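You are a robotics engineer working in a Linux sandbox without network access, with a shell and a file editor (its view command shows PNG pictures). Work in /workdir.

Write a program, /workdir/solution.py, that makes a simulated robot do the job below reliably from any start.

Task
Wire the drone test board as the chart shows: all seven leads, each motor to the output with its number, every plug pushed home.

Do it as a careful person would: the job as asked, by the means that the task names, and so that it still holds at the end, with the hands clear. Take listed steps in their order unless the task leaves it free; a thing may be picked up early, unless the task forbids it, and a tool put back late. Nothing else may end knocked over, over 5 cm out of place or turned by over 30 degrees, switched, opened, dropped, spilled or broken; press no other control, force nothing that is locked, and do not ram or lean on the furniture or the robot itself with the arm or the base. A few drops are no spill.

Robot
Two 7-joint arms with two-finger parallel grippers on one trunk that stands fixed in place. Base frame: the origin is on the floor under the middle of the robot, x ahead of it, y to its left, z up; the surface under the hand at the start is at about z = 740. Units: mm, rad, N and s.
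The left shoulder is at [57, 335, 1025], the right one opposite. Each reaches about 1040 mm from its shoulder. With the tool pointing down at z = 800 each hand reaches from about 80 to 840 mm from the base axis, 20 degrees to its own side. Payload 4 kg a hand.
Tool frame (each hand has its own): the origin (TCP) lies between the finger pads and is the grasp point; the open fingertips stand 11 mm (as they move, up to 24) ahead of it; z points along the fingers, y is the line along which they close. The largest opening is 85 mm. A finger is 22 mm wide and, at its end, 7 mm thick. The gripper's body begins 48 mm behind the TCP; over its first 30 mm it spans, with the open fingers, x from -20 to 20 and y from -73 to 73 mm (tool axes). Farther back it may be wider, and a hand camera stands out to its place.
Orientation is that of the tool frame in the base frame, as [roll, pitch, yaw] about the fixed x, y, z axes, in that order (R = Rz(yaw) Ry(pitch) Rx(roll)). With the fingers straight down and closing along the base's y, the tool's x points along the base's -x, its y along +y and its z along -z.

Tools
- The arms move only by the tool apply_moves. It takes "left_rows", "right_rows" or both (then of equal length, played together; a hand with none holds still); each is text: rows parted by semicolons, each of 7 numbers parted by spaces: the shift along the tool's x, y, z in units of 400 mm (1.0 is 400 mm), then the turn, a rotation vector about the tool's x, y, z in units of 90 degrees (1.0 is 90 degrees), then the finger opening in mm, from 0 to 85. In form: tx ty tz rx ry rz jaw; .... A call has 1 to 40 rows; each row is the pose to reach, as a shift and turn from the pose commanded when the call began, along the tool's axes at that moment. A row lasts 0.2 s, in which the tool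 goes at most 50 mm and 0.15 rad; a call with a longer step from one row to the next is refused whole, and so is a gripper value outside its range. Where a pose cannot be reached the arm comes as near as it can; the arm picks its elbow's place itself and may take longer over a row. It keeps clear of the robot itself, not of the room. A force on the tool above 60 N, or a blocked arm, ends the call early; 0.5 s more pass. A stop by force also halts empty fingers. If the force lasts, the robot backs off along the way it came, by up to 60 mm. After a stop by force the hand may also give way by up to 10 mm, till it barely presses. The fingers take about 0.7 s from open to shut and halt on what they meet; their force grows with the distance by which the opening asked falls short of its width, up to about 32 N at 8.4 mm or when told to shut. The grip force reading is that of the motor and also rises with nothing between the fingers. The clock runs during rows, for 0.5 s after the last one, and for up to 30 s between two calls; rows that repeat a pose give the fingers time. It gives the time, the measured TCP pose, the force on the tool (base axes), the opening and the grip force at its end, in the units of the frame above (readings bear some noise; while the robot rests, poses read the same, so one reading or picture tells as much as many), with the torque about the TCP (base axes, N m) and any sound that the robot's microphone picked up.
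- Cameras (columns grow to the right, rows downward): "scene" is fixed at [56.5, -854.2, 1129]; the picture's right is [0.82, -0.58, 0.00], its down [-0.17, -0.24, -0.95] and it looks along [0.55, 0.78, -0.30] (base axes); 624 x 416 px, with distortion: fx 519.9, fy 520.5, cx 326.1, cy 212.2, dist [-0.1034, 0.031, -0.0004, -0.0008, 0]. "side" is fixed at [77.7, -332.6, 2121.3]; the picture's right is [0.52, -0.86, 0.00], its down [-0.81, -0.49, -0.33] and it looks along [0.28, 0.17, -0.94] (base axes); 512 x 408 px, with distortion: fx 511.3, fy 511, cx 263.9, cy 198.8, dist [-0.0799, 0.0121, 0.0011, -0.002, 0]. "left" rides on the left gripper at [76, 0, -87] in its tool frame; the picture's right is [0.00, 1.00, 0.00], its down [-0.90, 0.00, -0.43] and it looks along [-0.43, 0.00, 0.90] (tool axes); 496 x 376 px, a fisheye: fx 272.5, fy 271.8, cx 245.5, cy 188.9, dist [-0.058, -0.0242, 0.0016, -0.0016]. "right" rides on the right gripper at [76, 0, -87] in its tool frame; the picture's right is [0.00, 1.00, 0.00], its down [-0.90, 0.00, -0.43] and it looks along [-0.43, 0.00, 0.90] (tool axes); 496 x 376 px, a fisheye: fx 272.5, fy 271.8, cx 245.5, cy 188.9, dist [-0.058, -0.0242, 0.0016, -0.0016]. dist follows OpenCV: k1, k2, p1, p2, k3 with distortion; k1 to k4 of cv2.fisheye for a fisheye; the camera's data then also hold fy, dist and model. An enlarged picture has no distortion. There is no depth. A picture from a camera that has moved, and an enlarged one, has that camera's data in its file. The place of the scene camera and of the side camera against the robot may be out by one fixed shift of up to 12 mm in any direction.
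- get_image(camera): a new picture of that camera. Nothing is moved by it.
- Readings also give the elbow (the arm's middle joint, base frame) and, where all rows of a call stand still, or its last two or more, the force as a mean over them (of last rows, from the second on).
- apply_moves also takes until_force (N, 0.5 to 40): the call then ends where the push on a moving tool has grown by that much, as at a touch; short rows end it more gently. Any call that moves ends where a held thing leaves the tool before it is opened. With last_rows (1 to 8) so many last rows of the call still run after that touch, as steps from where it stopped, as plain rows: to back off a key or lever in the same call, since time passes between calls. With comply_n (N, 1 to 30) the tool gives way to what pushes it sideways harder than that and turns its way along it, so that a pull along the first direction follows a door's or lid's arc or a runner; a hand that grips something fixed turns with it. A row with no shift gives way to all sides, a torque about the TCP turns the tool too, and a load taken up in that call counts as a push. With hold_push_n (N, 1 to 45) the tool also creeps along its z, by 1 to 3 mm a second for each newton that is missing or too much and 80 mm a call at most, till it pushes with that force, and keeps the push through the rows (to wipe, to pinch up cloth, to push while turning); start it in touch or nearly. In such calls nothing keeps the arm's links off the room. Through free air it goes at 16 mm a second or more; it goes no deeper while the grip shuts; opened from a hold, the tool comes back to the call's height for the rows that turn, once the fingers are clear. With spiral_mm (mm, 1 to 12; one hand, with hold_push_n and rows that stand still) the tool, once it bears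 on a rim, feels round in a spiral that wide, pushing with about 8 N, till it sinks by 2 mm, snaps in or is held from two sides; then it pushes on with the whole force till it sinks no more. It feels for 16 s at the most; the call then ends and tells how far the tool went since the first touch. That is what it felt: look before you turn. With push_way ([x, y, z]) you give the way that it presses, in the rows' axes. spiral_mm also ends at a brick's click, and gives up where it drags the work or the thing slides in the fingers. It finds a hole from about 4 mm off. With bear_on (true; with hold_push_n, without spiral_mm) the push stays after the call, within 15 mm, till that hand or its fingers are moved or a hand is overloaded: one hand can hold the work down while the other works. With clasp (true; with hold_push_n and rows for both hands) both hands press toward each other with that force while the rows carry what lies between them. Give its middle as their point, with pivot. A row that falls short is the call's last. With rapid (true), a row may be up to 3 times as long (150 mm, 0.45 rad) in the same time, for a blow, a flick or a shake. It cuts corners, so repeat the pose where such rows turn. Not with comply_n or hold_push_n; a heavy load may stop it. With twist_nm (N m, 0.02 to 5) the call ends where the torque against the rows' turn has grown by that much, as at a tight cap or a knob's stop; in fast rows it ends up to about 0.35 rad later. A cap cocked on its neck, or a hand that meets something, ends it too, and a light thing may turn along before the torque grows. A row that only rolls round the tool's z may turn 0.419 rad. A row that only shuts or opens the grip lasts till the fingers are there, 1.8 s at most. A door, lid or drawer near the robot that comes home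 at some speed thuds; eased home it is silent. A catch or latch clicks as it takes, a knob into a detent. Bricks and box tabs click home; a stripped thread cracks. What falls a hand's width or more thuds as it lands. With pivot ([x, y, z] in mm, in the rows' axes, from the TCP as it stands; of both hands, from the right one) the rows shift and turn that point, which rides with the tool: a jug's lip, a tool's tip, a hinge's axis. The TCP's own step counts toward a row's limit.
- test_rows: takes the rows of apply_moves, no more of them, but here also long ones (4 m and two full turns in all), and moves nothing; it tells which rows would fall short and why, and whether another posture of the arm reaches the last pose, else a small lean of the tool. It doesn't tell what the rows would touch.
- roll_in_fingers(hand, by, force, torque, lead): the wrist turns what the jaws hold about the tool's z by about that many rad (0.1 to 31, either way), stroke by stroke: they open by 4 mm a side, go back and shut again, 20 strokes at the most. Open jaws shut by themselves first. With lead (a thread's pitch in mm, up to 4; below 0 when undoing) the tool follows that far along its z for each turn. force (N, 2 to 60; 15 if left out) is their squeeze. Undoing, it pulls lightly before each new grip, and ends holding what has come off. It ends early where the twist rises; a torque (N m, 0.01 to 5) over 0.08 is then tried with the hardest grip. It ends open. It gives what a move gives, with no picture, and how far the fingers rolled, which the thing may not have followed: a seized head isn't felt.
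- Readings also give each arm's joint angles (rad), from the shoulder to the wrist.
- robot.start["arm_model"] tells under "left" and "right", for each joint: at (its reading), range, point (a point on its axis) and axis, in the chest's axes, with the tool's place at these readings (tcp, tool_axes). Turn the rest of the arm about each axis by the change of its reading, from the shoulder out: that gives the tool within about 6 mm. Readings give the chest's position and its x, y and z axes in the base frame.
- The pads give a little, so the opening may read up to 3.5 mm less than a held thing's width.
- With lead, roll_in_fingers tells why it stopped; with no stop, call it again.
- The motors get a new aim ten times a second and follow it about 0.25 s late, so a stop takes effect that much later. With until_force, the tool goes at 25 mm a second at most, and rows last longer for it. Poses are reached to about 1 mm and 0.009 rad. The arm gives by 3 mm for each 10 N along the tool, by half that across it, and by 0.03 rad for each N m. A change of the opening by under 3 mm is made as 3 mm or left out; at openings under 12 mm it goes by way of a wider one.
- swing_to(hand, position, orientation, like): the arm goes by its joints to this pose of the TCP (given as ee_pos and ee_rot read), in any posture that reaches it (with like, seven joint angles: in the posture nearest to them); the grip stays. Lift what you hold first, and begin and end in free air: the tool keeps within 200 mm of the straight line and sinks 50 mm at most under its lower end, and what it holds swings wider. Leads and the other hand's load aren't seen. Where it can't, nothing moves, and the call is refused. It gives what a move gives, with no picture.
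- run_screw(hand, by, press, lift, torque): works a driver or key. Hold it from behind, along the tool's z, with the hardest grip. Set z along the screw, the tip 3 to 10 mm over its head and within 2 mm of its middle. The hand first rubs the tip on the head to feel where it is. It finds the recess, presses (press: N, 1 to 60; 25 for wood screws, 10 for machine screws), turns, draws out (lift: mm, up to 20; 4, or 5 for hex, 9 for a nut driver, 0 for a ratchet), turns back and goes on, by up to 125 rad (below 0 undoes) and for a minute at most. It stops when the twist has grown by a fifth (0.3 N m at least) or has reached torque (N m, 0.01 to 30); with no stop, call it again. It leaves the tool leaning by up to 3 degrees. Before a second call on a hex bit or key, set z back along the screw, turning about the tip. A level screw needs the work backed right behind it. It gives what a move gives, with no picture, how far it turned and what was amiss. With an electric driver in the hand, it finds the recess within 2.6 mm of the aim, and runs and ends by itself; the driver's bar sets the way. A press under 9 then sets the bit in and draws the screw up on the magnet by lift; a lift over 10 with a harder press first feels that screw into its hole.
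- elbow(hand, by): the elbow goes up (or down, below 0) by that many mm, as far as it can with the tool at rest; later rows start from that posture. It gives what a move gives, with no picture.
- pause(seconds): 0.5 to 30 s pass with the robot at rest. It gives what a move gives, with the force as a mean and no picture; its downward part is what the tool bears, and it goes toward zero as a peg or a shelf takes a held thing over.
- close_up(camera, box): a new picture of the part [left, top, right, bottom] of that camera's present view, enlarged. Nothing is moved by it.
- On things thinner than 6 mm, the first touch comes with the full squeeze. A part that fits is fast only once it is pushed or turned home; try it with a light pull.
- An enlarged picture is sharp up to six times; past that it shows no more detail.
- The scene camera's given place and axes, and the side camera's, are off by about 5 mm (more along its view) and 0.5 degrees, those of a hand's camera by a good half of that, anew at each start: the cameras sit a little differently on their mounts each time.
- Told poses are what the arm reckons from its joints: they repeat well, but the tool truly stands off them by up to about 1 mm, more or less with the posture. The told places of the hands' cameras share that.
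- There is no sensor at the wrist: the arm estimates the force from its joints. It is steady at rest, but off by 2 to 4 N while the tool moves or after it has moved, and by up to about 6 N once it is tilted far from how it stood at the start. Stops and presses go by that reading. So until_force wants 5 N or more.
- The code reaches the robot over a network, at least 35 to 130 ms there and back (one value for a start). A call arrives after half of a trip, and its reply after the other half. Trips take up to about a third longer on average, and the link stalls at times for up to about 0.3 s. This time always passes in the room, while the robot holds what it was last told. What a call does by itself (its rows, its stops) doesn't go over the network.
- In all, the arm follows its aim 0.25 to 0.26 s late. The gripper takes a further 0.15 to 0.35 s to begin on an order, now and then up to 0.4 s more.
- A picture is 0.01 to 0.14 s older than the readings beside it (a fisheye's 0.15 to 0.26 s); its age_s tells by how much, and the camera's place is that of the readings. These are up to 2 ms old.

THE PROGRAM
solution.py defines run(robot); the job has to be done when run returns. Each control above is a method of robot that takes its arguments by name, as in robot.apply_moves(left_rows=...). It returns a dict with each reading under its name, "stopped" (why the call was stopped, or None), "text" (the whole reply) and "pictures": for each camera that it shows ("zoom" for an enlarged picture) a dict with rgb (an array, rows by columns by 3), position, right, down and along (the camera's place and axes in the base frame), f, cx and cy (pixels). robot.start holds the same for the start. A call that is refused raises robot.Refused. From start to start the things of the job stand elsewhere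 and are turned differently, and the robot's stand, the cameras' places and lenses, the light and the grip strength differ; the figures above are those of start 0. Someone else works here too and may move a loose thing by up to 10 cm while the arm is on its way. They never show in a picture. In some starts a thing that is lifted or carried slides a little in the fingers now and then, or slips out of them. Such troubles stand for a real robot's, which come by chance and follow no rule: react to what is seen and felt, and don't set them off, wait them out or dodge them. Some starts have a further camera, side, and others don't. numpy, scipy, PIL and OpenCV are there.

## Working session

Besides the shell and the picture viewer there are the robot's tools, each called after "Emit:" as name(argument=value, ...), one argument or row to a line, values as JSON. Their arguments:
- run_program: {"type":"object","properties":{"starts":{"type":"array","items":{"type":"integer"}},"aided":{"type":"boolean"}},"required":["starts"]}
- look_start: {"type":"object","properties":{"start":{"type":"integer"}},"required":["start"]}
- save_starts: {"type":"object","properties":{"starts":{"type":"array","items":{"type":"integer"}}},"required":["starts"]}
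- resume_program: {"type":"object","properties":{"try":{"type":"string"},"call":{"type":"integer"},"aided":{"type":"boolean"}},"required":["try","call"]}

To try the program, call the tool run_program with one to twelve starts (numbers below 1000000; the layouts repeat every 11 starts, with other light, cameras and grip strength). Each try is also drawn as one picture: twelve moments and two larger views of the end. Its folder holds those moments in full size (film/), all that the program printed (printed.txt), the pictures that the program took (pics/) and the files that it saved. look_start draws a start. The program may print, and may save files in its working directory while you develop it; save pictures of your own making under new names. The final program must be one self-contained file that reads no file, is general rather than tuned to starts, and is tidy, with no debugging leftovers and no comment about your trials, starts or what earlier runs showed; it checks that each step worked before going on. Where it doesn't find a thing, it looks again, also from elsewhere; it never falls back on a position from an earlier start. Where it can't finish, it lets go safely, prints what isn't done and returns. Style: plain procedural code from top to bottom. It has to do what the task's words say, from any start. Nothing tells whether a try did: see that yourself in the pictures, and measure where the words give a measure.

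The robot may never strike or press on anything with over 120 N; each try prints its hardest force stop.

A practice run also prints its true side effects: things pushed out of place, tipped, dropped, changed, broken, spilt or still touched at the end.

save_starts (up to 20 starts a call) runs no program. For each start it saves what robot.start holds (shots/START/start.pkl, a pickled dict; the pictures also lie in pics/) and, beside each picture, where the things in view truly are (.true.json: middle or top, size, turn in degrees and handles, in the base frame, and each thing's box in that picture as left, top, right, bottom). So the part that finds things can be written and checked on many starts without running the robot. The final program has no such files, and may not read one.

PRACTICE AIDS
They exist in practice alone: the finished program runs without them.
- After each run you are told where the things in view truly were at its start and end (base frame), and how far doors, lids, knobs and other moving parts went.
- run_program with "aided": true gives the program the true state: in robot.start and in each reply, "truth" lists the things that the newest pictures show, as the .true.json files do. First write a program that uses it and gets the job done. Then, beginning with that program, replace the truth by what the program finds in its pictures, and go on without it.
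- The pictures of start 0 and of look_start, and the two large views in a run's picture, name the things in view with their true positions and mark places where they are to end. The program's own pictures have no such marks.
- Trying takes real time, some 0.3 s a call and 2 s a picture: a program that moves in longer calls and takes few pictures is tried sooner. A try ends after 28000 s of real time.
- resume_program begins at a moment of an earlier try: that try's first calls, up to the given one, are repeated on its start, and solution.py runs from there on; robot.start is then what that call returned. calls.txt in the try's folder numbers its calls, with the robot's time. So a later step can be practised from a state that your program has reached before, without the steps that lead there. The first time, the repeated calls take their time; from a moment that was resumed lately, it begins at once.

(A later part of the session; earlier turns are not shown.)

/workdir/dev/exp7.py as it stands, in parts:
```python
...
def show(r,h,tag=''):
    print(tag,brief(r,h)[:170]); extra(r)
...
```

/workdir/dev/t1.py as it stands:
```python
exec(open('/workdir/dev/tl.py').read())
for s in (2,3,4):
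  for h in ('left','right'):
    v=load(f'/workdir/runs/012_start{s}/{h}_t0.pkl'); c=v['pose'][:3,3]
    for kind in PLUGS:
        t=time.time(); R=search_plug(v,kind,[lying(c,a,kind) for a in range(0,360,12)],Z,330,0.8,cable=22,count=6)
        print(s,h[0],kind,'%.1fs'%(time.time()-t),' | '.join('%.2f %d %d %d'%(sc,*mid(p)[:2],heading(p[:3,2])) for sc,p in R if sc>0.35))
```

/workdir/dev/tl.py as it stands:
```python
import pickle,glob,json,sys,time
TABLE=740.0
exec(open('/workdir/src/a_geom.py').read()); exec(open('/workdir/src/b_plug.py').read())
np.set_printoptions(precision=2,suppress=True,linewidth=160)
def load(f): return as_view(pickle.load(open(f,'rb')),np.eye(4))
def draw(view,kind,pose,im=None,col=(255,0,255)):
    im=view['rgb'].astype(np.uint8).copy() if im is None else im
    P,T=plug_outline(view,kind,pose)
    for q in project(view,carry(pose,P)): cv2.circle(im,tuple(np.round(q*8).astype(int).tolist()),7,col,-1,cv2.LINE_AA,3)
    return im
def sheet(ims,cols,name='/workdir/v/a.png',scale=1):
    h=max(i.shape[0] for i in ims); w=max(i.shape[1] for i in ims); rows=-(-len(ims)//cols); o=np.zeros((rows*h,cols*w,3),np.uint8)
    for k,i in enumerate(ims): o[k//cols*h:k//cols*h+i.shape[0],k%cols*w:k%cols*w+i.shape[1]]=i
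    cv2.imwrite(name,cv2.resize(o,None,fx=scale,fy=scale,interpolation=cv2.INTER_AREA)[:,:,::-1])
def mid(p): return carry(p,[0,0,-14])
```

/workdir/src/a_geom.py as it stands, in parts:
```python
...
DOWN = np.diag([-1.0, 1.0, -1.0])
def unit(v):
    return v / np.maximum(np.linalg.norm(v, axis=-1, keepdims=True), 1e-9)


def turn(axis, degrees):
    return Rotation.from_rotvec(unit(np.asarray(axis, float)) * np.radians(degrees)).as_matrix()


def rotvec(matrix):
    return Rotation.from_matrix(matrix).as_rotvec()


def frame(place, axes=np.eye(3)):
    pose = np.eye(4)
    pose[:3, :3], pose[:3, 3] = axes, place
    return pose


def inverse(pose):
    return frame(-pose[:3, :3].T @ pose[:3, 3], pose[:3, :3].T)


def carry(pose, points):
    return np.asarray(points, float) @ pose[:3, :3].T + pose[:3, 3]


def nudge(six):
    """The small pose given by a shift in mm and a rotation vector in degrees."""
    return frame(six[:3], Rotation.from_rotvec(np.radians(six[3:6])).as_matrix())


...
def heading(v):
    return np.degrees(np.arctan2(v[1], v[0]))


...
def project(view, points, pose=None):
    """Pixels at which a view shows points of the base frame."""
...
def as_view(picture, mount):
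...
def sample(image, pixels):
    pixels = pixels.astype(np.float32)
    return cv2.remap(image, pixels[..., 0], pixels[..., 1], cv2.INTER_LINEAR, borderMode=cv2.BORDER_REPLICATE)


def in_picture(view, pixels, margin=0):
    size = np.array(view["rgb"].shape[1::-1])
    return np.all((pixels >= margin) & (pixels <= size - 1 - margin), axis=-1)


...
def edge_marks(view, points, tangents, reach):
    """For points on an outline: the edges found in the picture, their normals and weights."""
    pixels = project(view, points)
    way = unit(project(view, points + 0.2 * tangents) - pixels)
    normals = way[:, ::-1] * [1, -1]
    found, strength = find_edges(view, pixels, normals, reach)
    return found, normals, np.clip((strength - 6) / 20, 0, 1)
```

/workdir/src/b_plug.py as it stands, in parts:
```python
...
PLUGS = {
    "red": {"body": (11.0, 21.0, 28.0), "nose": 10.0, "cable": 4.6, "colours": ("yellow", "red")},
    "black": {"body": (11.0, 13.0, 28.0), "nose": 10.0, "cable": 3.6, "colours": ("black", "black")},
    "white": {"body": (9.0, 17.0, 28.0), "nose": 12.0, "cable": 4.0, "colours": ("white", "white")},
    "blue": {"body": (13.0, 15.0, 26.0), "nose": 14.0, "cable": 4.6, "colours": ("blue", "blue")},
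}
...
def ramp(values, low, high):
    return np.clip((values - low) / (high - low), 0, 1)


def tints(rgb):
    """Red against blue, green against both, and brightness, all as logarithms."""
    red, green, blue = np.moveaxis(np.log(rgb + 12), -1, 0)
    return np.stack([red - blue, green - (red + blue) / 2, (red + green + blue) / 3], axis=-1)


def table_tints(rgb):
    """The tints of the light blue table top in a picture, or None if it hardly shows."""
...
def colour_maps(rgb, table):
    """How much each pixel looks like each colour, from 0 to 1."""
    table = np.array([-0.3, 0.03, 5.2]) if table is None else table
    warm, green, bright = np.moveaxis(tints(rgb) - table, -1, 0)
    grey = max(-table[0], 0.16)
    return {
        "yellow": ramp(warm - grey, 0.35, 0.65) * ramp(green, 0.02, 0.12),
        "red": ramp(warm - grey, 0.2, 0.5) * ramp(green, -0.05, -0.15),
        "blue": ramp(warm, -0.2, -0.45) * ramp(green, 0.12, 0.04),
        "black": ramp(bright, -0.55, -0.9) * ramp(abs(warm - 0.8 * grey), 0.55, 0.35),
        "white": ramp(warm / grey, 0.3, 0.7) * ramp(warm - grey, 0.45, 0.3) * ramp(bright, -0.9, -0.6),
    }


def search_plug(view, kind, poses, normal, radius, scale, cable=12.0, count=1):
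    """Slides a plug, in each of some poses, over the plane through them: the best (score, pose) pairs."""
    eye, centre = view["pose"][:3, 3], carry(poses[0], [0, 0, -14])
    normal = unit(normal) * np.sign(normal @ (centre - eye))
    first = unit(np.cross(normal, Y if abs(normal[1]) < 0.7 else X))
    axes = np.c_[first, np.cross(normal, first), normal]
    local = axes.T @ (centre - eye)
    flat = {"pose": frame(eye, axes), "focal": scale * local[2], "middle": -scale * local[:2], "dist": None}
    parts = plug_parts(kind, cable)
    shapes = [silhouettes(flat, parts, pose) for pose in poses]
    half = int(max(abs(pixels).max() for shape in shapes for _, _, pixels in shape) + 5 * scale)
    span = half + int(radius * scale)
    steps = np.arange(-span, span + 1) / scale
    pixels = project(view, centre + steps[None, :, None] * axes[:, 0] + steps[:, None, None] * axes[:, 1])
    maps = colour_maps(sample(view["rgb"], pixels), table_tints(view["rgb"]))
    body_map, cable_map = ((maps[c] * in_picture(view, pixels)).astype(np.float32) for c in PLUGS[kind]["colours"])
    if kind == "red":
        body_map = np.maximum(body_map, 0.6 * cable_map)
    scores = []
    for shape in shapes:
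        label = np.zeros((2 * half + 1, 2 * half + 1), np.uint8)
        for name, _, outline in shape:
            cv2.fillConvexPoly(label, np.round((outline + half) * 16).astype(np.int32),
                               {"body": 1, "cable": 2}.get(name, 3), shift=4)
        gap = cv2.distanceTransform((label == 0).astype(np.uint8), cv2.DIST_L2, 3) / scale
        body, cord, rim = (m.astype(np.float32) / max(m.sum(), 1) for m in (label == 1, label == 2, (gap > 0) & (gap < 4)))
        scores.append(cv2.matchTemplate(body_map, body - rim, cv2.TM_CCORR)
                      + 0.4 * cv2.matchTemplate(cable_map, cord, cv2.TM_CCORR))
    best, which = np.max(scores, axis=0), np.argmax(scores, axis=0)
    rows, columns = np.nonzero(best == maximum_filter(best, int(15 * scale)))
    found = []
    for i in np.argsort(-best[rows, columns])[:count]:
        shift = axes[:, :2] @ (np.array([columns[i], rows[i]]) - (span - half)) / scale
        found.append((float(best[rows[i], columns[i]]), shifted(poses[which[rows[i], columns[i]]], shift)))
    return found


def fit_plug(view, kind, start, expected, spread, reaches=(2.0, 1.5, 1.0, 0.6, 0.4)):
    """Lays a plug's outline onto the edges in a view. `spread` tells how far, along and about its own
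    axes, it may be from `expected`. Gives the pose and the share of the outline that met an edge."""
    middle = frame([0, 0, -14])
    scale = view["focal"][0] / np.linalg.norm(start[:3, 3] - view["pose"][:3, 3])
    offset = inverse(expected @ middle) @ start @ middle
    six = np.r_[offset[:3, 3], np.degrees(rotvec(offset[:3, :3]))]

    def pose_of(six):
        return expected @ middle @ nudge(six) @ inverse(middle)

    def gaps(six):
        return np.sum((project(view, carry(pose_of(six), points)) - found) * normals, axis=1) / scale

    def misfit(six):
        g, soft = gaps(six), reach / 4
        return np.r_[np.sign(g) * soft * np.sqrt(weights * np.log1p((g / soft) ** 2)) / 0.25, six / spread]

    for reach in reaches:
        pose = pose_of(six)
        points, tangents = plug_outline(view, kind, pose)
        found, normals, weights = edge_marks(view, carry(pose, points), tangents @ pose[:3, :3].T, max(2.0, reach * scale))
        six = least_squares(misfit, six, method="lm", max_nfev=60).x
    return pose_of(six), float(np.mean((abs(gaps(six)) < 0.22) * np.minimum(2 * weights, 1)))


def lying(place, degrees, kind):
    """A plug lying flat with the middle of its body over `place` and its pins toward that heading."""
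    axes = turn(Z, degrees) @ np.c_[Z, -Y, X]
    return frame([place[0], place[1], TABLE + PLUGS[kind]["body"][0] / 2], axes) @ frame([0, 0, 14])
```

```bash
cd /workdir; sed -i 's|body, cord, rim = (m.astype(np.float32) / max(m.sum(), 1) for m in (label == 1, label == 2, (gap > 0) \& (gap < 4)))|body, cord, rim = (np.float32(m / max(m.sum(), 1)) for m in (label == 1, label == 2, (gap > 0) \& (gap < 4)))|' src/b_plug.py; python3 dev/t1.py
```

```text
2 l red 0.5s 1.12 541 255 180 | 1.06 436 169 -167 | 0.96 719 206 12 | 0.73 682 50 -72 | 0.73 563 51 -72 | 0.39 502 183 12
2 l black 0.4s 0.88 709 295 -12 | 0.83 682 185 180 | 0.83 442 390 168 | 0.83 682 481 -144 | 0.82 767 83 132 | 0.82 751 95 132
2 l white 0.4s 1.17 443 335 180 | 1.06 726 344 0 | 0.92 771 99 -48 | 0.92 773 561 48 | 0.91 683 160 156 | 0.88 681 495 -131
2 l blue 0.4s 
2 r red 0.4s 1.13 519 -270 180 | 1.04 553 -368 -167 | 0.82 675 -84 -84 | 0.79 626 -84 -84 | 0.67 558 -165 -72 | 0.35 584 -272 0
2 r black 0.4s 0.88 688 -50 -96 | 0.88 591 -165 84 | 0.87 348 -232 -72 | 0.87 739 -78 -131 | 0.86 590 -185 -96 | 0.85 729 -87 -131
2 r white 0.4s 0.96 755 -85 48 | 0.85 738 -98 -131 | 0.85 703 -125 -131 | 0.83 715 -115 -131 | 0.83 728 -105 -131 | 0.83 570 -93 12
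2 r blue 0.4s 0.98 729 -358 -12 | 0.79 456 -275 168 | 0.55 521 -290 -12 | 0.54 504 -290 168 | 0.52 544 -304 -24 | 0.50 581 -315 -24
3 l red 0.4s 1.05 518 179 -167 | 1.04 527 252 -167 | 0.58 564 53 72 | 0.53 683 53 -72 | 0.35 583 193 12
3 l black 0.4s 0.91 428 218 180 | 0.90 713 213 0 | 0.86 345 222 72 | 0.84 598 74 96 | 0.82 677 607 -84 | 0.82 705 528 -131
3 l white 0.4s 1.20 413 264 180 | 1.16 700 263 0 | 0.90 354 248 96 | 0.87 667 59 84 | 0.86 667 34 -84 | 0.82 354 397 -72
3 l blue 0.4s 
3 r red 0.5s 0.98 723 -260 12 | 0.94 407 -353 180 | 0.93 693 -326 12 | 0.80 438 -298 -167 | 0.71 685 -83 -84 | 0.64 635 -85 -108
3 r black 0.4s 0.90 598 -187 -96 | 0.86 348 -225 -72 | 0.84 653 -183 -96 | 0.83 599 -167 84 | 0.83 709 -133 -131 | 0.82 708 -536 132
3 r white 0.4s 0.92 355 -251 -96 | 0.86 668 -148 84 | 0.84 357 -377 -84 | 0.84 549 -171 -84 | 0.83 358 -301 84 | 0.82 355 -392 72
3 r blue 0.4s 1.08 543 -417 -167 | 0.53 607 -405 12 | 0.53 599 -406 12 | 0.50 673 -397 -167 | 0.50 704 -393 12 | 0.48 747 -383 180
4 l red 0.4s 0.95 712 244 0 | 0.92 408 186 180 | 0.69 428 231 180 | 0.55 565 58 -72 | 0.54 683 58 -72
4 l black 0.4s 0.84 710 290 0 | 0.83 372 608 -84 | 0.83 348 235 84 | 0.81 349 220 -84 | 0.79 702 519 -131 | 0.79 682 473 180
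4 l white 0.5s 1.17 474 369 180 | 1.12 758 381 0 | 0.90 357 255 -84 | 0.89 358 301 -84 | 0.87 359 319 96 | 0.86 667 40 -84
4 l blue 0.4s 
4 r red 0.4s 1.07 410 -344 180 | 1.04 695 -345 0 | 0.99 508 -270 168 | 0.75 680 -88 -108 | 0.71 633 -87 -84 | 0.62 560 -162 84
4 r black 0.4s 0.85 694 -55 -96 | 0.83 595 -189 -96 | 0.80 707 -134 -131 | 0.80 693 -100 -96 | 0.78 705 -528 132 | 0.78 679 -493 119
4 r white 0.4s 0.89 355 -249 -96 | 0.85 664 -152 84 | 0.83 770 -63 -144 | 0.83 547 -172 -84 | 0.82 353 -409 72 | 0.82 272 -638 -108
4 r blue 0.4s 1.08 533 -432 180 | 0.47 587 -432 0 | 0.41 752 -437 180 | 0.40 669 -432 180 | 0.40 693 -437 0 | 0.39 654 -432 0
```

```bash
cd /workdir; python3 - <<'EOF'
s=open('src/b_plug.py').read()
a=s.index("        gap = cv2.distanceTransform"); b=s.index("    best, which = np.max")
s=s[:a]+'''        gap = cv2.distanceTransform((label == 0).astype(np.uint8), cv2.DIST_L2, 3) / scale
        around = (gap > 0.6) & (gap < 4.5)
        by_cord = cv2.dilate((label == 2).astype(np.uint8), np.ones((int(9 * scale),) * 2)) > 0
        body, rim, cord, cord_rim = (
            cv2.matchTemplate(colour, np.float32(mask / max(mask.sum(), 1)), cv2.TM_CCORR) for colour, mask in
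            ((body_map, label == 1), (body_map, around), (cable_map, label == 2), (cable_map, around & by_cord)))
        scores.append(body ** 2 * (1 - rim) ** 2 * (0.55 + 0.45 * (cord - cord_rim)))
'''+s[b:]
s=s.replace('"yellow": ramp(warm - grey, 0.35, 0.65) * ramp(green, 0.02, 0.12),','"yellow": ramp(warm - grey, 0.25, 0.55) * ramp(green, 0.02, 0.1),')
s=s.replace("body_map = np.maximum(body_map, 0.6 * cable_map)","body_map = np.maximum(body_map, 0.5 * cable_map)")
open('src/b_plug.py','w').write(s)
EOF
sed -i 's/sc>0.35/sc>0.15/' dev/t1.py; python3 dev/t1.py
cat > dev/t2.py <<'EOF'
exec(open('/workdir/dev/tl.py').read())
ims=[]
for f in ('012_start4/left_t0','012_start3/right_t0','012_start2/right_t0'):
    v=load(f'/workdir/runs/{f}.pkl'); m=colour_maps(v['rgb'],table_tints(v['rgb']))
    o=sum(m[k][...,None]*np.array(c) for k,c in dict(yellow=(255,255,0),red=(255,0,0),blue=(0,0,255),black=(0,130,0),white=(200,200,200)).items())
    ims+=[v['rgb'].astype(np.uint8),np.clip(o,0,255).astype(np.uint8)]
sheet(ims[::2]+ims[1::2],3)
EOF
python3 dev/t2.py
```

```text
2 l red 0.7s 0.60 541 255 180 | 0.51 436 169 -167 | 0.42 719 206 12 | 0.32 681 53 96 | 0.31 562 54 96
2 l black 0.6s 0.39 709 295 -12 | 0.38 443 391 -12 | 0.28 551 86 0 | 0.27 348 226 72 | 0.27 668 85 168 | 0.26 711 124 -48
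2 l white 0.6s 0.54 443 335 180 | 0.39 726 344 0 | 0.30 557 114 144 | 0.29 663 45 -84 | 0.28 672 119 48 | 0.28 543 63 84
2 l blue 0.6s 
2 r red 0.7s 0.61 519 -270 180 | 0.52 553 -368 -167 | 0.36 626 -83 96 | 0.36 675 -83 96 | 0.28 556 -160 96
2 r black 0.6s 0.25 614 -215 72 | 0.24 590 -178 -96 | 0.24 349 -229 84 | 0.24 670 -469 12 | 0.23 688 -49 -96 | 0.23 691 -107 -48
2 r white 0.6s 0.37 679 -19 84 | 0.28 668 -219 -108 | 0.28 755 -85 -120 | 0.28 554 -218 -167 | 0.24 540 -150 84 | 0.24 346 -468 180
2 r blue 0.6s 0.46 725 -357 -12 | 0.23 456 -275 168
3 l red 0.7s 0.55 518 179 -167 | 0.54 527 252 -167 | 0.25 564 49 108 | 0.23 683 51 108
3 l black 0.6s 0.39 712 212 168 | 0.36 428 218 180 | 0.31 345 221 72 | 0.27 562 86 -36 | 0.26 598 72 96 | 0.25 548 86 24
3 l white 0.6s 0.71 413 264 180 | 0.63 699 263 0 | 0.25 665 59 84 | 0.24 667 36 -84 | 0.24 349 457 180 | 0.24 354 248 -84
3 l blue 0.6s 
3 r red 0.7s 0.46 407 -355 180 | 0.46 723 -260 12 | 0.40 693 -326 12 | 0.39 438 -298 -167 | 0.36 685 -82 84 | 0.33 637 -82 96
3 r black 0.6s 0.32 347 -221 -72 | 0.29 612 -217 -96 | 0.28 598 -187 -96 | 0.28 653 -180 -96 | 0.25 652 -165 84 | 0.23 548 -192 -12
3 r white 0.7s 0.27 668 -150 84 | 0.26 355 -252 84 | 0.24 690 -18 84 | 0.24 350 -451 180 | 0.23 668 -162 -84 | 0.22 349 -180 180
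3 r blue 0.6s 0.53 543 -417 -167
4 l red 0.7s 0.50 712 244 0 | 0.48 408 186 180 | 0.44 428 231 180 | 0.24 683 54 108 | 0.22 564 56 108
4 l black 0.6s 0.38 710 290 0 | 0.33 349 225 -84 | 0.27 674 180 -84 | 0.27 367 600 180 | 0.26 612 128 24 | 0.25 554 86 0
4 l white 0.6s 0.65 474 369 180 | 0.54 757 381 0 | 0.26 665 43 -84 | 0.26 665 64 84 | 0.25 355 258 -72 | 0.24 687 124 180
4 l blue 0.6s 
4 r red 0.6s 0.57 410 -344 180 | 0.55 695 -345 0 | 0.45 508 -270 168 | 0.34 680 -87 -108 | 0.33 633 -85 96 | 0.25 563 -162 96
4 r black 0.6s 0.29 677 -487 -84 | 0.29 694 -55 -96 | 0.27 618 -218 72 | 0.26 344 -213 96 | 0.26 345 -222 -72 | 0.25 685 -108 -156
4 r white 0.6s 0.35 687 -23 96 | 0.29 665 -153 -96 | 0.25 663 -168 -108 | 0.25 545 -152 84 | 0.25 559 -217 180 | 0.24 545 -170 -84
4 r blue 0.6s 0.56 533 -432 180
```

View /workdir/v/a.png

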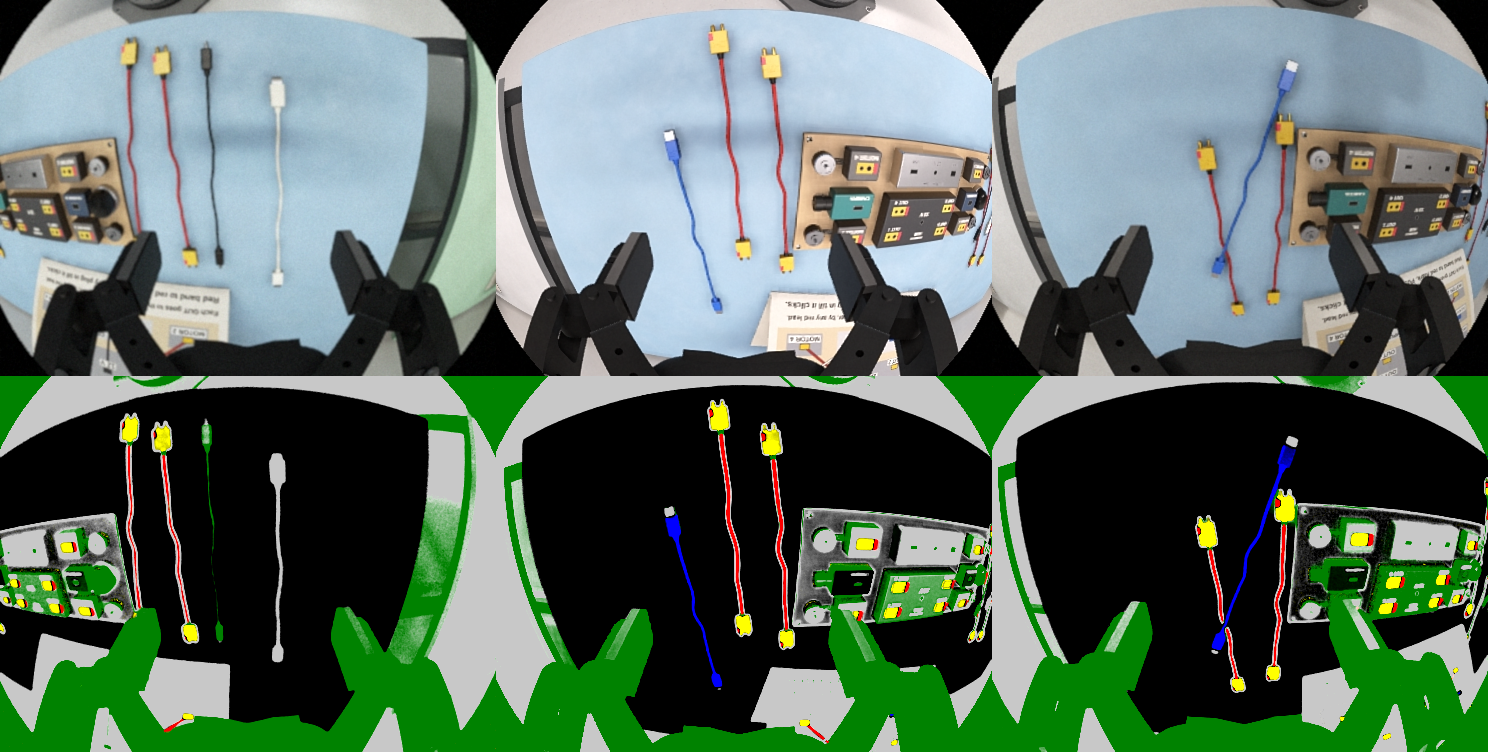

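```bash
cd /workdir; python3 - <<'EOF'
s=open('src/b_plug.py').read()
a=s.index("    return {\n        \"yellow\""); b=s.index("def search_plug")
s=s[:a]+'''    neutral = ramp(warm / grey, 0.3, 0.7) * ramp(warm - grey, 0.45, 0.3)
    return {
        "yellow": ramp(warm - grey, 0.25, 0.55) * ramp(green, 0.02, 0.1),
        "red": ramp(warm - grey, 0.2, 0.5) * ramp(green, -0.05, -0.15),
        "blue": ramp(warm, -0.2, -0.45) * ramp(green, 0.12, 0.04),
        "black": np.maximum(ramp(bright, -0.7, -1.0) * ramp(abs(warm - 0.8 * grey), 0.5, 0.3),
                            ramp(bright, -0.25, -0.5) * neutral),
        "white": ramp(bright, -0.9, -0.6) * neutral,
        "table": ramp(warm / grey, 0.7, 0.3) * ramp(warm, -0.45, -0.25) * ramp(bright, -1.0, -0.7),
    }


'''+s[b:]
s=s.replace('''        body_map = np.maximum(body_map, 0.5 * cable_map)
''','''        body_map = np.maximum(body_map, 0.5 * cable_map)
    rim_map = np.float32(np.maximum(body_map, 0.5 * (1 - maps["table"])))
''').replace("(body_map, around), (cable_map, label == 2)","(rim_map, around), (cable_map, label == 2)")
s=s.replace('''def lying(place, degrees, kind):
    """A plug lying flat with the middle of its body over `place` and its pins toward that heading."""
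    axes = turn(Z, degrees) @ np.c_[Z, -Y, X]
    return frame([place[0], place[1], TABLE + PLUGS[kind]["body"][0] / 2], axes) @ frame([0, 0, 14])
''','''def middle(plug):
    return carry(plug, [0, 0, -14])


def plug_at(place, axes):
    """The pose of a plug with these axes and the middle of its body at this place."""
    return frame(place, axes) @ frame([0, 0, 14])


def lying(kind, place, level, degrees):
    """A plug that lies flat on a level with its pins toward a heading."""
    return plug_at([place[0], place[1], level + PLUGS[kind]["body"][0] / 2], turn(Z, degrees) @ np.c_[Z, -Y, X])


def band_side(view, plug):
    """Above 0 where a red lead's plug shows its band on the plug's +y side, below 0 on the other."""
    face = 5.5 * np.sign(carry(inverse(plug), view["pose"][:3, 3])[0])
    along, across = np.meshgrid(np.linspace(-10, -3.5, 6), np.linspace(7, 9.5, 4))
    green = [np.median(tints(sample(view["rgb"], project(view, carry(
        plug, np.dstack([0 * along + face, side * across, along])))))[..., 1]) for side in (1, -1)]
    return green[1] - green[0]
''')
s=s.replace("    middle = frame([0, 0, -14])\n","    centre = frame([0, 0, -14])\n").replace("inverse(expected @ middle) @ start @ middle","inverse(expected @ centre) @ start @ centre").replace("expected @ middle @ nudge(six) @ inverse(middle)","expected @ centre @ nudge(six) @ inverse(centre)")
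s=s.replace("carry(poses[0], [0, 0, -14])","middle(poses[0])")
open('src/b_plug.py','w').write(s)
EOF
sed -i 's/lying(c,a,kind)/lying(kind,c,740,a)/' dev/t1.py; python3 dev/t1.py | grep -v "r white\|r black\|l blue"
cat > dev/t3.py <<'EOF'
exec(open('/workdir/dev/tl.py').read())
ims=[]
for kind in PLUGS:
  for suf in ('','_side'):
    v=load(f'/workdir/runs/003_start0/near_{kind}{suf}.pkl'); c=v['pose'][:3,3]
    d=v['pose'][:3,:3]@np.r_[(248-v['middle'])/v['focal'],1]; c=c+d*(746-c[2])/d[2]
    t=time.time(); (sc,p),=search_plug(v,kind,[lying(kind,c,740,a) for a in range(0,360,10)],Z,20,1.6); t1=time.time()
    q,good=fit_plug(v,kind,p,p,np.array([3,4,4,10,5,5.])); print(kind,'%.2f %.2f'%(sc,good),mid(p),mid(q),q[:3,0],'%.1f %.1f'%(t1-t,time.time()-t1),band_side(v,q))
    ims.append(draw(v,kind,q))
sheet(ims[::2]+ims[1::2],4,scale=0.8)
EOF
python3 dev/t3.py
```

```text
2 l red 0.7s 0.37 539 255 180 | 0.29 436 174 180 | 0.22 721 206 12
2 l black 0.6s 0.34 442 393 -12 | 0.32 712 294 -12 | 0.22 683 475 -12 | 0.20 676 484 84 | 0.20 681 184 0 | 0.17 634 611 84
2 l white 0.6s 0.54 443 335 180 | 0.39 726 344 0 | 0.22 767 193 -84 | 0.19 681 498 48 | 0.16 352 446 180 | 0.16 351 184 180
2 r red 0.6s 0.38 518 -270 180 | 0.38 553 -368 -167
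2 r blue 0.6s 0.39 729 -358 -12 | 0.20 456 -275 168
3 l red 0.6s 0.38 518 179 -167 | 0.34 527 251 -167
3 l black 0.6s 0.59 428 218 180 | 0.38 712 212 180 | 0.28 677 486 84 | 0.22 687 184 12 | 0.17 689 0 144 | 0.16 347 188 168
3 l white 0.6s 0.71 413 264 180 | 0.63 699 263 0 | 0.17 530 143 12 | 0.17 523 132 84 | 0.17 348 176 180 | 0.16 685 103 180
3 r red 0.6s 0.34 407 -355 180 | 0.30 723 -260 12 | 0.29 438 -293 180 | 0.28 693 -326 12
3 r blue 0.6s 0.52 543 -417 -167
4 l red 0.6s 0.30 428 231 180 | 0.29 408 186 180 | 0.28 712 244 0
4 l black 0.6s 0.35 429 285 180 | 0.29 710 290 0 | 0.27 675 481 84 | 0.22 682 188 0 | 0.20 675 179 -84 | 0.17 694 0 119
4 l white 0.6s 0.65 474 369 180 | 0.54 757 381 0 | 0.21 525 140 84 | 0.17 687 121 156 | 0.16 353 448 180 | 0.16 359 255 119
4 r red 0.6s 0.44 410 -344 180 | 0.32 695 -345 0 | 0.31 508 -270 168
4 r blue 0.6s 0.55 533 -432 180
red 0.64 0.85 [ 410.39 -282.32  745.5 ] [ 411.48 -282.66  743.08] [-0.05 -0.04  1.  ] 0.2 0.1 -0.71112275
red 0.49 0.72 [ 411.64 -287.43  745.5 ] [ 415.02 -283.95  740.45] [ 0.01 -0.03  1.  ] 0.2 0.1 -1.0441971
black 0.53 0.70 [468.07 288.54 745.5 ] [468.22 289.29 744.87] [-0.06  0.03  1.  ] 0.2 0.1 0.002784729Traceback (most recent call last):
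  File "/workdir/dev/t3.py", line 5, in <module>
    v=load(f'/workdir/runs/003_start0/near_{kind}{suf}.pkl'); c=v['pose'][:3,3]
  File "<string>", line 5, in load
FileNotFoundError: [Errno 2] No such file or directory: '/workdir/runs/003_start0/near_black_side.pkl'
```

View /workdir/v/a.png

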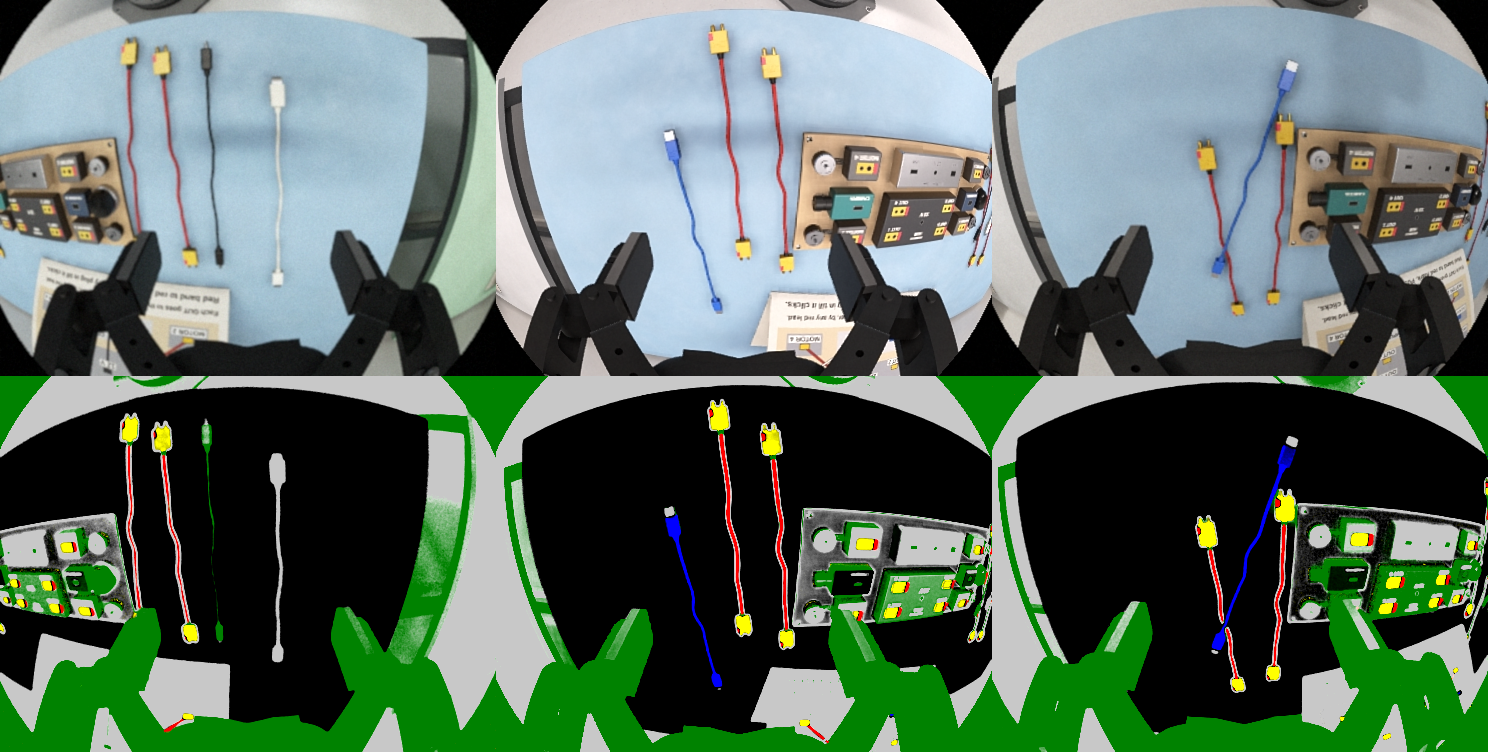

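```bash
cd /workdir; sed -i 's/around = (gap > 0.6) \& (gap < 4.5)/around = (gap > 1.5 \/ scale) \& (gap < 5)/' src/b_plug.py
cat > src/c_board.py <<'EOF'

# ---------------------------------------------------------------- the board
# The board's frame lies in the middle of the plane of its sockets, x away from the robot.

SOCKETS = {
    "MOTOR 1": ("red", 54, -128), "OUT 1": ("red", 54, -56), "OUT 3": ("red", 54, 56), "MOTOR 3": ("red", 54, 128),
    "OUT 4": ("red", 10, -56), "OUT 2": ("red", 10, 56), "MOTOR 4": ("red", -54, -128), "MOTOR 2": ("red", -54, 128),
    "hub 12 V": ("black", 32, 0), "computer 12 V": ("black", -52, 0),
    "CAMERA": ("white", 2, -128), "USB": ("white", -52, -46),
    "SCANNER": ("blue", 2, 128), "LAN": ("blue", -52, 46),
}
# The chart's connections, those far from the robot first so that no plug stands in a later one's way.
CHART = [("OUT 1", "MOTOR 1"), ("OUT 3", "MOTOR 3"), ("hub 12 V", "computer 12 V"),
         ("OUT 4", "MOTOR 4"), ("OUT 2", "MOTOR 2"), ("CAMERA", "USB"), ("SCANNER", "LAN")]
SOCKET_HEIGHT = 36.0
BOARD_HALF = np.array([82.0, 192.0])


def socket_pose(board, name):
    """The pose of a plug that is home in this socket."""
    return board @ frame([*SOCKETS[name][1:], 0], DOWN)


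def rectangle(half_x, low_y, high_y):
    corners = np.array([(-half_x, low_y, 0), (half_x, low_y, 0), (half_x, high_y, 0), (-half_x, high_y, 0)])
    sides = np.roll(corners, -1, axis=0) - corners
    return [(c + share * s, unit(s)) for c, s in zip(corners, sides) for share in np.linspace(0.15, 0.85, 7)]


def circle(y, radius):
    return [(np.array([radius * np.cos(a), y + radius * np.sin(a), 0]), np.array([-np.sin(a), np.cos(a), 0]))
            for a in np.arange(16) * np.pi / 8]


def socket_outlines(names):
    """Points and tangents, in the board's frame, of the outlines that these sockets show."""
    shapes = {"red": rectangle(7.1, -12.1, 18.1) + circle(5.5, 2.95) + circle(-5.5, 2.23), "black": circle(0, 3.12) * 2,
              "white": rectangle(2.78, -6.57, 6.57), "blue": rectangle(4.45, -6.45, 6.45)}
    pairs = [(point + [*SOCKETS[name][1:], 0], way) for name in names for point, way in shapes[SOCKETS[name][0]]]
    return np.array([p for p, _ in pairs]), np.array([w for _, w in pairs])


def search_board(view, level):
    """The board's rough pose, from the pattern of its eight yellow sockets, or None."""
    xs, ys = np.arange(330, 900, 2.0), np.arange(-450, 450, 2.0)
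    pixels = project(view, np.dstack([*np.meshgrid(xs, ys, indexing="ij"), np.full((len(xs), len(ys)), level)]))
    yellow = colour_maps(sample(view["rgb"], pixels), table_tints(view["rgb"]))["yellow"] * in_picture(view, pixels)
    blobs = np.float32(np.clip(cv2.GaussianBlur(yellow, (0, 0), 2) - cv2.GaussianBlur(yellow, (0, 0), 7), 0, 0.5))
    pattern = np.array([(x, y, 0) for kind, x, y in SOCKETS.values() if kind == "red"], float)
    best = (0.0, None)
    for degrees in np.arange(-30, 30.1, 1.5):
        cells = np.round(pattern @ turn(Z, degrees).T / 2).astype(int)
        votes = np.sort([np.roll(blobs, -cell[:2], axis=(0, 1)) for cell in cells], axis=0)[:6].mean(axis=0)
        i, j = np.unravel_index(votes.argmax(), votes.shape)
        if votes[i, j] > max(best[0], 0.17):
            best = (votes[i, j], frame([xs[i], ys[j], level], turn(Z, degrees)))
    return best[1]


def board_in_view(view, board, names, spread, reaches):
    """Lays socket outlines onto a view's edges: the board's pose as that view tells it, and the share that fits."""
    points, tangents = socket_outlines(names)
    centre = frame(points.mean(axis=0))
    scale = view["focal"][0] / np.linalg.norm(carry(board, points[0]) - view["pose"][:3, 3])

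    def pose_of(six):
        return board @ centre @ nudge(six) @ inverse(centre)

    def gaps(six):
        return np.sum((project(view, carry(pose_of(six), points)) - found) * normals, axis=1) / scale

    def misfit(six):
        g, soft = gaps(six), reach / 3
        return np.r_[np.sign(g) * soft * np.sqrt(weights * np.log1p((g / soft) ** 2)) / 0.2, six / spread]

    six = np.zeros(6)
    for reach in reaches:
        pose = pose_of(six)
        found, normals, weights = edge_marks(view, carry(pose, points), tangents @ pose[:3, :3].T, max(1.5, reach * scale))
        six = least_squares(misfit, six, method="lm", max_nfev=60).x
    return pose_of(six), float(np.mean((abs(gaps(six)) < max(0.25, 0.7 / scale)) * np.minimum(2 * weights, 1)))


def solve_mounts(sights, board):
    """The board's pose and each hand camera's true seat, from (hand, told camera pose, board as seen) triples."""
    def misfit(values):
        guess = board @ nudge(np.r_[values[:3], 0, 0, values[3]])
        gaps = [values[4:] / np.tile([2.5] * 3 + [0.3] * 3, 2)]
        for hand, told, seen in sights:
            seat = nudge(values[4:10] if hand == "left" else values[10:])
            gap = inverse(guess) @ told @ seat @ inverse(told) @ seen
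            gaps.append(np.r_[gap[:3, 3] / 0.5, np.degrees(rotvec(gap[:3, :3])) / 0.15])
        return np.concatenate(gaps)

    values = least_squares(misfit, np.zeros(16), loss="soft_l1", f_scale=2).x
    return board @ nudge(np.r_[values[:3], 0, 0, values[3]]), {"left": nudge(values[4:10]), "right": nudge(values[10:])}
EOF
cat > dev/t4.py <<'EOF'
exec(open('/workdir/dev/tl.py').read()); exec(open('/workdir/src/c_board.py').read())
for s in (2,3,4):
    sights=[]
    for h in ('left','right'):
        for b in range(4):
            v=load(f'/workdir/runs/012_start{s}/{h}_b{b}.pkl'); t=time.time(); B=search_board(v,776)
            if B is None: print('none',s,h,b); continue
            S,good=board_in_view(v,B,list(SOCKETS),np.array([8,8,8,1,1,3.]),(3,3,2,1.2,1))
            print(s,h,b,B[:3,3],S[:3,3],np.degrees(rotvec(S[:3,:3])),'%.2f %.1fs'%(good,time.time()-t)); sights.append((h,v['told'],S))
    for sel in (range(8),(0,1,3,4,5,7)):
        B2,M=solve_mounts([sights[i] for i in sel],B); print(B2[:3,3],heading(B2[:3,0]),[np.r_[m[:3,3],np.degrees(rotvec(m[:3,:3]))] for m in M.values()])
for s in range(11):
    d=pickle.load(open(f'/workdir/shots/{s}/start.pkl','rb'))
    print([None if B is None else (B[:2,3].tolist(),round(heading(B[:3,0]))) for B in [search_board(as_view(d['pictures'][h],np.eye(4)),776) for h in ('left','right')]])
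EOF
python3 dev/t4.py
```

```text
2 left 0 [606. -54. 776.] [604.93 -53.44 773.44] [ 0.16 -1.73 -1.17] 0.32 0.6s
2 left 1 [606. -60. 776.] [605.76 -60.99 774.72] [ 0.1  -0.21 -0.09] 0.31 0.4s
2 left 2 [606. -54. 776.] [606.49 -54.1  774.44] [ 0.58 -0.26 -0.19] 0.47 0.4s
2 left 3 [606. -54. 776.] [605.84 -55.21 775.56] [ 0.68 -0.54 -0.63] 0.35 0.5s
2 right 0 [600. -56. 776.] [601.68 -55.57 775.08] [ 0.1  -0.18  0.53] 0.45 0.4s
2 right 1 [606. -48. 776.] [607.52 -49.09 774.12] [ 0.5  -0.15  0.47] 0.33 0.4s
2 right 2 [600. -54. 776.] [600.61 -53.42 773.04] [-0.01 -2.42 -0.51] 0.33 0.5s
2 right 3 [598. -54. 776.] [596.42 -54.08 777.73] [-0.41  1.31 -0.91] 0.37 0.5s
[601.88 -53.15 772.26] -0.34133131182552134 [array([ 1.94, -2.93, -0.33,  0.5 , -0.11, -0.32]), array([ 2.17, -0.16,  2.45,  0.24, -0.17,  0.34])]
[599.78 -52.73 771.16] -0.17961717113465692 [array([ 0.87, -5.57, -1.09,  0.51,  0.08, -0.61]), array([ 2.81, -3.9 ,  2.64,  0.13, -0.12,  0.48])]
3 left 0 [604. -54. 776.] [602.37 -55.49 776.28] [ 1.17 -4.22  0.08] 0.31 0.5s
3 left 1 [606. -58. 776.] [604.28 -58.07 774.87] [0.26 0.66 0.13] 0.45 0.4s
3 left 2 [606. -52. 776.] [606.29 -50.04 774.72] [-0.43 -0.05 -0.03] 0.94 0.4s
3 left 3 [606. -54. 776.] [605.36 -52.37 776.44] [-0.93  0.79 -2.54] 0.39 0.5s
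3 right 0 [608. -54. 776.] [607.6  -56.66 776.29] [0.67 0.18 0.05] 0.46 0.4s
3 right 1 [608. -48. 776.] [606.97 -49.66 776.13] [ 0.16  0.28 -0.12] 0.86 0.4s
3 right 2 [608. -52. 776.] [607.07 -50.79 776.28] [ 0.35 -0.08  0.02] 0.97 0.4s
3 right 3 [606. -54. 776.] [608.1  -52.82 774.16] [-0.9   0.03 -2.95] 0.41 0.5s
[604.56 -52.36 775.69] -0.9721037725979637 [array([ 0.3 , -2.21, -1.  , -0.25, -0.03,  0.99]), array([ 2.74, -2.98, -1.23, -0.05, -0.57,  0.68])]
[603.29 -54.32 776.72] -1.0164466637283338 [array([-0.55, -2.13, -1.92, -0.32, -0.04,  1.  ]), array([ 2.9 , -3.84, -2.95, -0.04, -0.46,  0.69])]
4 left 0 [608. -54. 776.] [606.6  -55.26 776.72] [ 0.37  3.43 -0.71] 0.34 0.5s
4 left 1 [608. -58. 776.] [606.57 -57.09 777.38] [ 1.7   0.62 -0.18] 0.29 0.5s
4 left 2 [606. -52. 776.] [608.29 -48.36 771.31] [-0.06 -0.2  -0.08] 0.89 0.5s
4 left 3 [608. -54. 776.] [606.53 -53.81 777.11] [-0.88  1.01 -2.51] 0.34 0.5s
4 right 0 [602. -56. 776.] [600.89 -55.15 774.58] [-0.55 -0.45 -0.31] 0.32 0.5s
4 right 1 [608. -44. 776.] [607.14 -44.65 777.6 ] [-2.36  3.04  0.15] 0.29 0.5s
4 right 2 [604. -52. 776.] [604.29 -50.35 774.81] [-0.    0.24 -0.08] 0.93 0.4s
4 right 3 [604. -56. 776.] [603.79 -55.16 775.74] [-0.42 -0.82 -1.34] 0.35 0.5s
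[604.18 -52.38 773.67] -0.8236427548970561 [array([ 0.71, -8.89, -0.31, -1.04, -0.03,  0.44]), array([ 1.9 , -1.43,  1.2 , -0.  , -0.01,  0.6 ])]
[604.58 -53.47 775.36] -0.9693070603134363 [array([ 0.52, -9.38, -0.77, -1.57, -0.04,  0.35]), array([1.24, 0.88, 0.88, 0.23, 0.06, 0.62])]
[([604.0, -48.0], -2), ([598.0, -50.0], 2)]
[([596.0, -54.0], 0), ([602.0, -50.0], 0)]
[([600.0, -48.0], 0), ([598.0, -56.0], 0)]
[([604.0, -60.0], 0), ([604.0, -54.0], 0)]
[([606.0, -54.0], 0), ([604.0, -56.0], -2)]
[([608.0, -48.0], -2), ([602.0, -56.0], -2)]
[([602.0, -50.0], -2), ([602.0, -52.0], 0)]
[([606.0, -52.0], 0), ([602.0, -50.0], 0)]
[([604.0, -48.0], -2), ([598.0, -56.0], 0)]
[([608.0, -52.0], 0), ([604.0, -46.0], 0)]
[([602.0, -50.0], -2), ([608.0, -56.0], -2)]
```

```bash
cd /workdir; python3 - <<'EOF'
s=open('src/c_board.py').read()
a=s.index("def search_board"); b=s.index("def board_in_view")
s=s[:a]+'''def search_board(view, level):
    """The board's rough pose, from the pattern of its eight yellow and red sockets, or None."""
    xs, ys = np.arange(330, 900, 1.0), np.arange(-450, 450, 1.0)
    pixels = project(view, np.dstack([*np.meshgrid(xs, ys, indexing="ij"), np.full((len(xs), len(ys)), level)]))
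    maps = colour_maps(sample(view["rgb"], pixels), table_tints(view["rgb"]))
    marks = np.float32(np.maximum(maps["yellow"], maps["red"]) * in_picture(view, pixels))
    marks = cv2.morphologyEx(marks, cv2.MORPH_CLOSE, np.ones((8, 8)))
    blobs = np.clip(cv2.blur(marks, (31, 15)) - cv2.blur(marks, (45, 29)), 0, 1)
    pattern = np.array([(x, y + 3, 0) for kind, x, y in SOCKETS.values() if kind == "red"], float)
    best = (0.25, None)
    for degrees in np.arange(-25, 25.1, 1):
        cells = np.round(pattern @ turn(Z, degrees).T).astype(int)
        votes = np.mean([np.roll(blobs, -cell[:2], axis=(0, 1)) for cell in cells], axis=0)
        i, j = np.unravel_index(votes.argmax(), votes.shape)
        if votes[i, j] > best[0]:
            best = (votes[i, j], frame([xs[i], ys[j], level], turn(Z, degrees)))
    return best[1]


'''+s[b:]
s=s.replace('''        found, normals, weights = edge_marks(view, carry(pose, points), tangents @ pose[:3, :3].T, max(1.5, reach * scale))
''','''        found, normals, weights = edge_marks(view if reach < 2 else warm, carry(pose, points),
                                             tangents @ pose[:3, :3].T, max(1.5, reach * scale))
''').replace('''    six = np.zeros(6)
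''','''    six, warm = np.zeros(6), dict(view, rgb=np.repeat(view["rgb"][..., :1] - view["rgb"][..., 2:], 3, axis=2))
''')
open('src/c_board.py','w').write(s)
EOF
sed -i 's/(3,3,2,1.2,1)/(4,3,2,1.2,1)/' dev/t4.py; python3 dev/t4.py
```

```text
2 left 0 [608. -47. 776.] [607.17 -48.67 774.76] [ 0.18 -0.29 -0.17] 0.92 0.4s
2 left 1 [607. -50. 776.] [605.82 -50.97 774.5 ] [-0.1  -0.29 -0.12] 0.83 0.3s
2 left 2 [607. -47. 776.] [606.59 -48.15 774.38] [ 0.37 -0.17 -0.27] 0.90 0.4s
2 left 3 [608. -48. 776.] [607.83 -49.4  775.82] [ 0.21 -0.23 -0.16] 0.89 0.4s
2 right 0 [602. -49. 776.] [601.7  -49.56 775.13] [-0.   -0.18  0.47] 0.93 0.3s
2 right 1 [603. -51. 776.] [602.35 -52.49 775.01] [ 0.2  -0.15  0.37] 0.84 0.3s
2 right 2 [603. -48. 776.] [602.72 -48.54 775.54] [-0.14 -0.07  0.52] 0.95 0.3s
2 right 3 [601. -49. 776.] [602.67 -48.95 773.95] [-0.31 -0.1   0.24] 0.91 0.3s
[604.67 -49.89 776.22] -0.030815463139468185 [array([-0.22, -0.25, -2.42,  0.25, -0.09, -0.23]), array([-0.39,  3.53,  0.43,  0.14, -0.13,  0.42])]
[604.68 -49.77 776.52] -0.025174531288122942 [array([-0.24, -0.12, -2.59,  0.22, -0.09, -0.2 ]), array([-0.49,  3.93,  0.21,  0.14, -0.12,  0.38])]
3 left 0 [608. -50. 776.] [606.72 -50.76 775.65] [-0.59  0.1   0.09] 0.93 0.4s
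3 left 1 [605. -51. 776.] [604.28 -52.02 774.99] [0.06 0.52 0.11] 0.83 0.4s
3 left 2 [607. -49. 776.] [606.29 -50.04 774.72] [-0.43 -0.05 -0.03] 0.94 0.4s
3 left 3 [608. -50. 776.] [607.06 -50.37 775.95] [-0.39  0.07 -0.3 ] 0.92 0.4s
3 right 0 [609. -49. 776.] [607.58 -50.54 776.48] [ 0.48  0.07 -0.02] 0.95 0.3s
3 right 1 [608. -49. 776.] [606.97 -49.66 776.14] [ 0.16  0.28 -0.12] 0.86 0.3s
3 right 2 [608. -50. 776.] [607.07 -50.79 776.28] [ 0.35 -0.08  0.02] 0.97 0.3s
3 right 3 [608. -48. 776.] [606.2  -49.72 776.95] [0.32 0.16 0.11] 0.93 0.3s
[605.63 -50.09 775.67] -0.0060429019447394315 [array([-0.97, -1.29, -1.01, -0.13,  0.4 ,  0.23]), array([ 1.48, -1.77, -0.03, -0.06, -0.29, -0.19])]
[605.69 -49.76 775.66] 0.010760010176928953 [array([-0.58, -1.48, -0.94, -0.11,  0.42,  0.24]), array([ 1.81, -1.54,  0.11, -0.05, -0.27, -0.22])]
4 left 0 [609. -49. 776.] [609.37 -49.83 772.5 ] [-0.23 -0.29  0.03] 0.91 0.3s
4 left 1 [606. -51. 776.] [605.99 -53.28 771.83] [-0.26 -0.01  0.13] 0.80 0.3s
4 left 2 [608. -48. 776.] [608.3  -48.35 771.29] [-0.07 -0.21 -0.08] 0.89 0.3s
4 left 3 [609. -50. 776.] [609.8  -50.69 775.16] [-0.1  -0.09  0.01] 0.80 0.3s
4 right 0 [606. -49. 776.] [605.27 -50.63 774.87] [-0.02  0.18 -0.14] 0.93 0.3s
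4 right 1 [606. -48. 776.] [604.97 -48.82 774.38] [-0.17  0.15 -0.23] 0.83 0.3s
4 right 2 [605. -49. 776.] [604.29 -50.35 774.81] [-0.    0.24 -0.08] 0.93 0.3s
4 right 3 [605. -49. 776.] [605.4  -49.89 775.05] [-0.08  0.3  -0.33] 0.87 0.4s
[604.66 -49.63 775.13] -0.09618052267755636 [array([ 0.16, -1.64, -4.46,  0.19,  0.06,  0.16]), array([ 0.18, -1.11, -0.73, -0.21,  0.09, -0.04])]
[604.82 -49.62 774.79] -0.11531124380544136 [array([ 0.26, -1.91, -3.96,  0.21,  0.02,  0.2 ]), array([ 0.1 , -1.32, -0.49, -0.2 ,  0.07, -0.06])]
[([606.0, -49.0], 0), ([599.0, -52.0], 1)]
[([602.0, -50.0], 0), ([604.0, -42.0], 0)]
[([606.0, -47.0], 0), ([602.0, -48.0], 0)]
[([608.0, -52.0], 0), ([608.0, -48.0], 0)]
[([609.0, -48.0], 0), ([605.0, -50.0], 0)]
[([609.0, -47.0], 0), ([602.0, -50.0], 0)]
[([603.0, -48.0], 0), ([604.0, -45.0], 0)]
[([609.0, -44.0], 0), ([605.0, -50.0], 0)]
[([604.0, -48.0], 0), ([602.0, -50.0], 0)]
[([612.0, -46.0], 0), ([608.0, -48.0], 0)]
[([604.0, -48.0], 0), ([609.0, -50.0], 0)]
```

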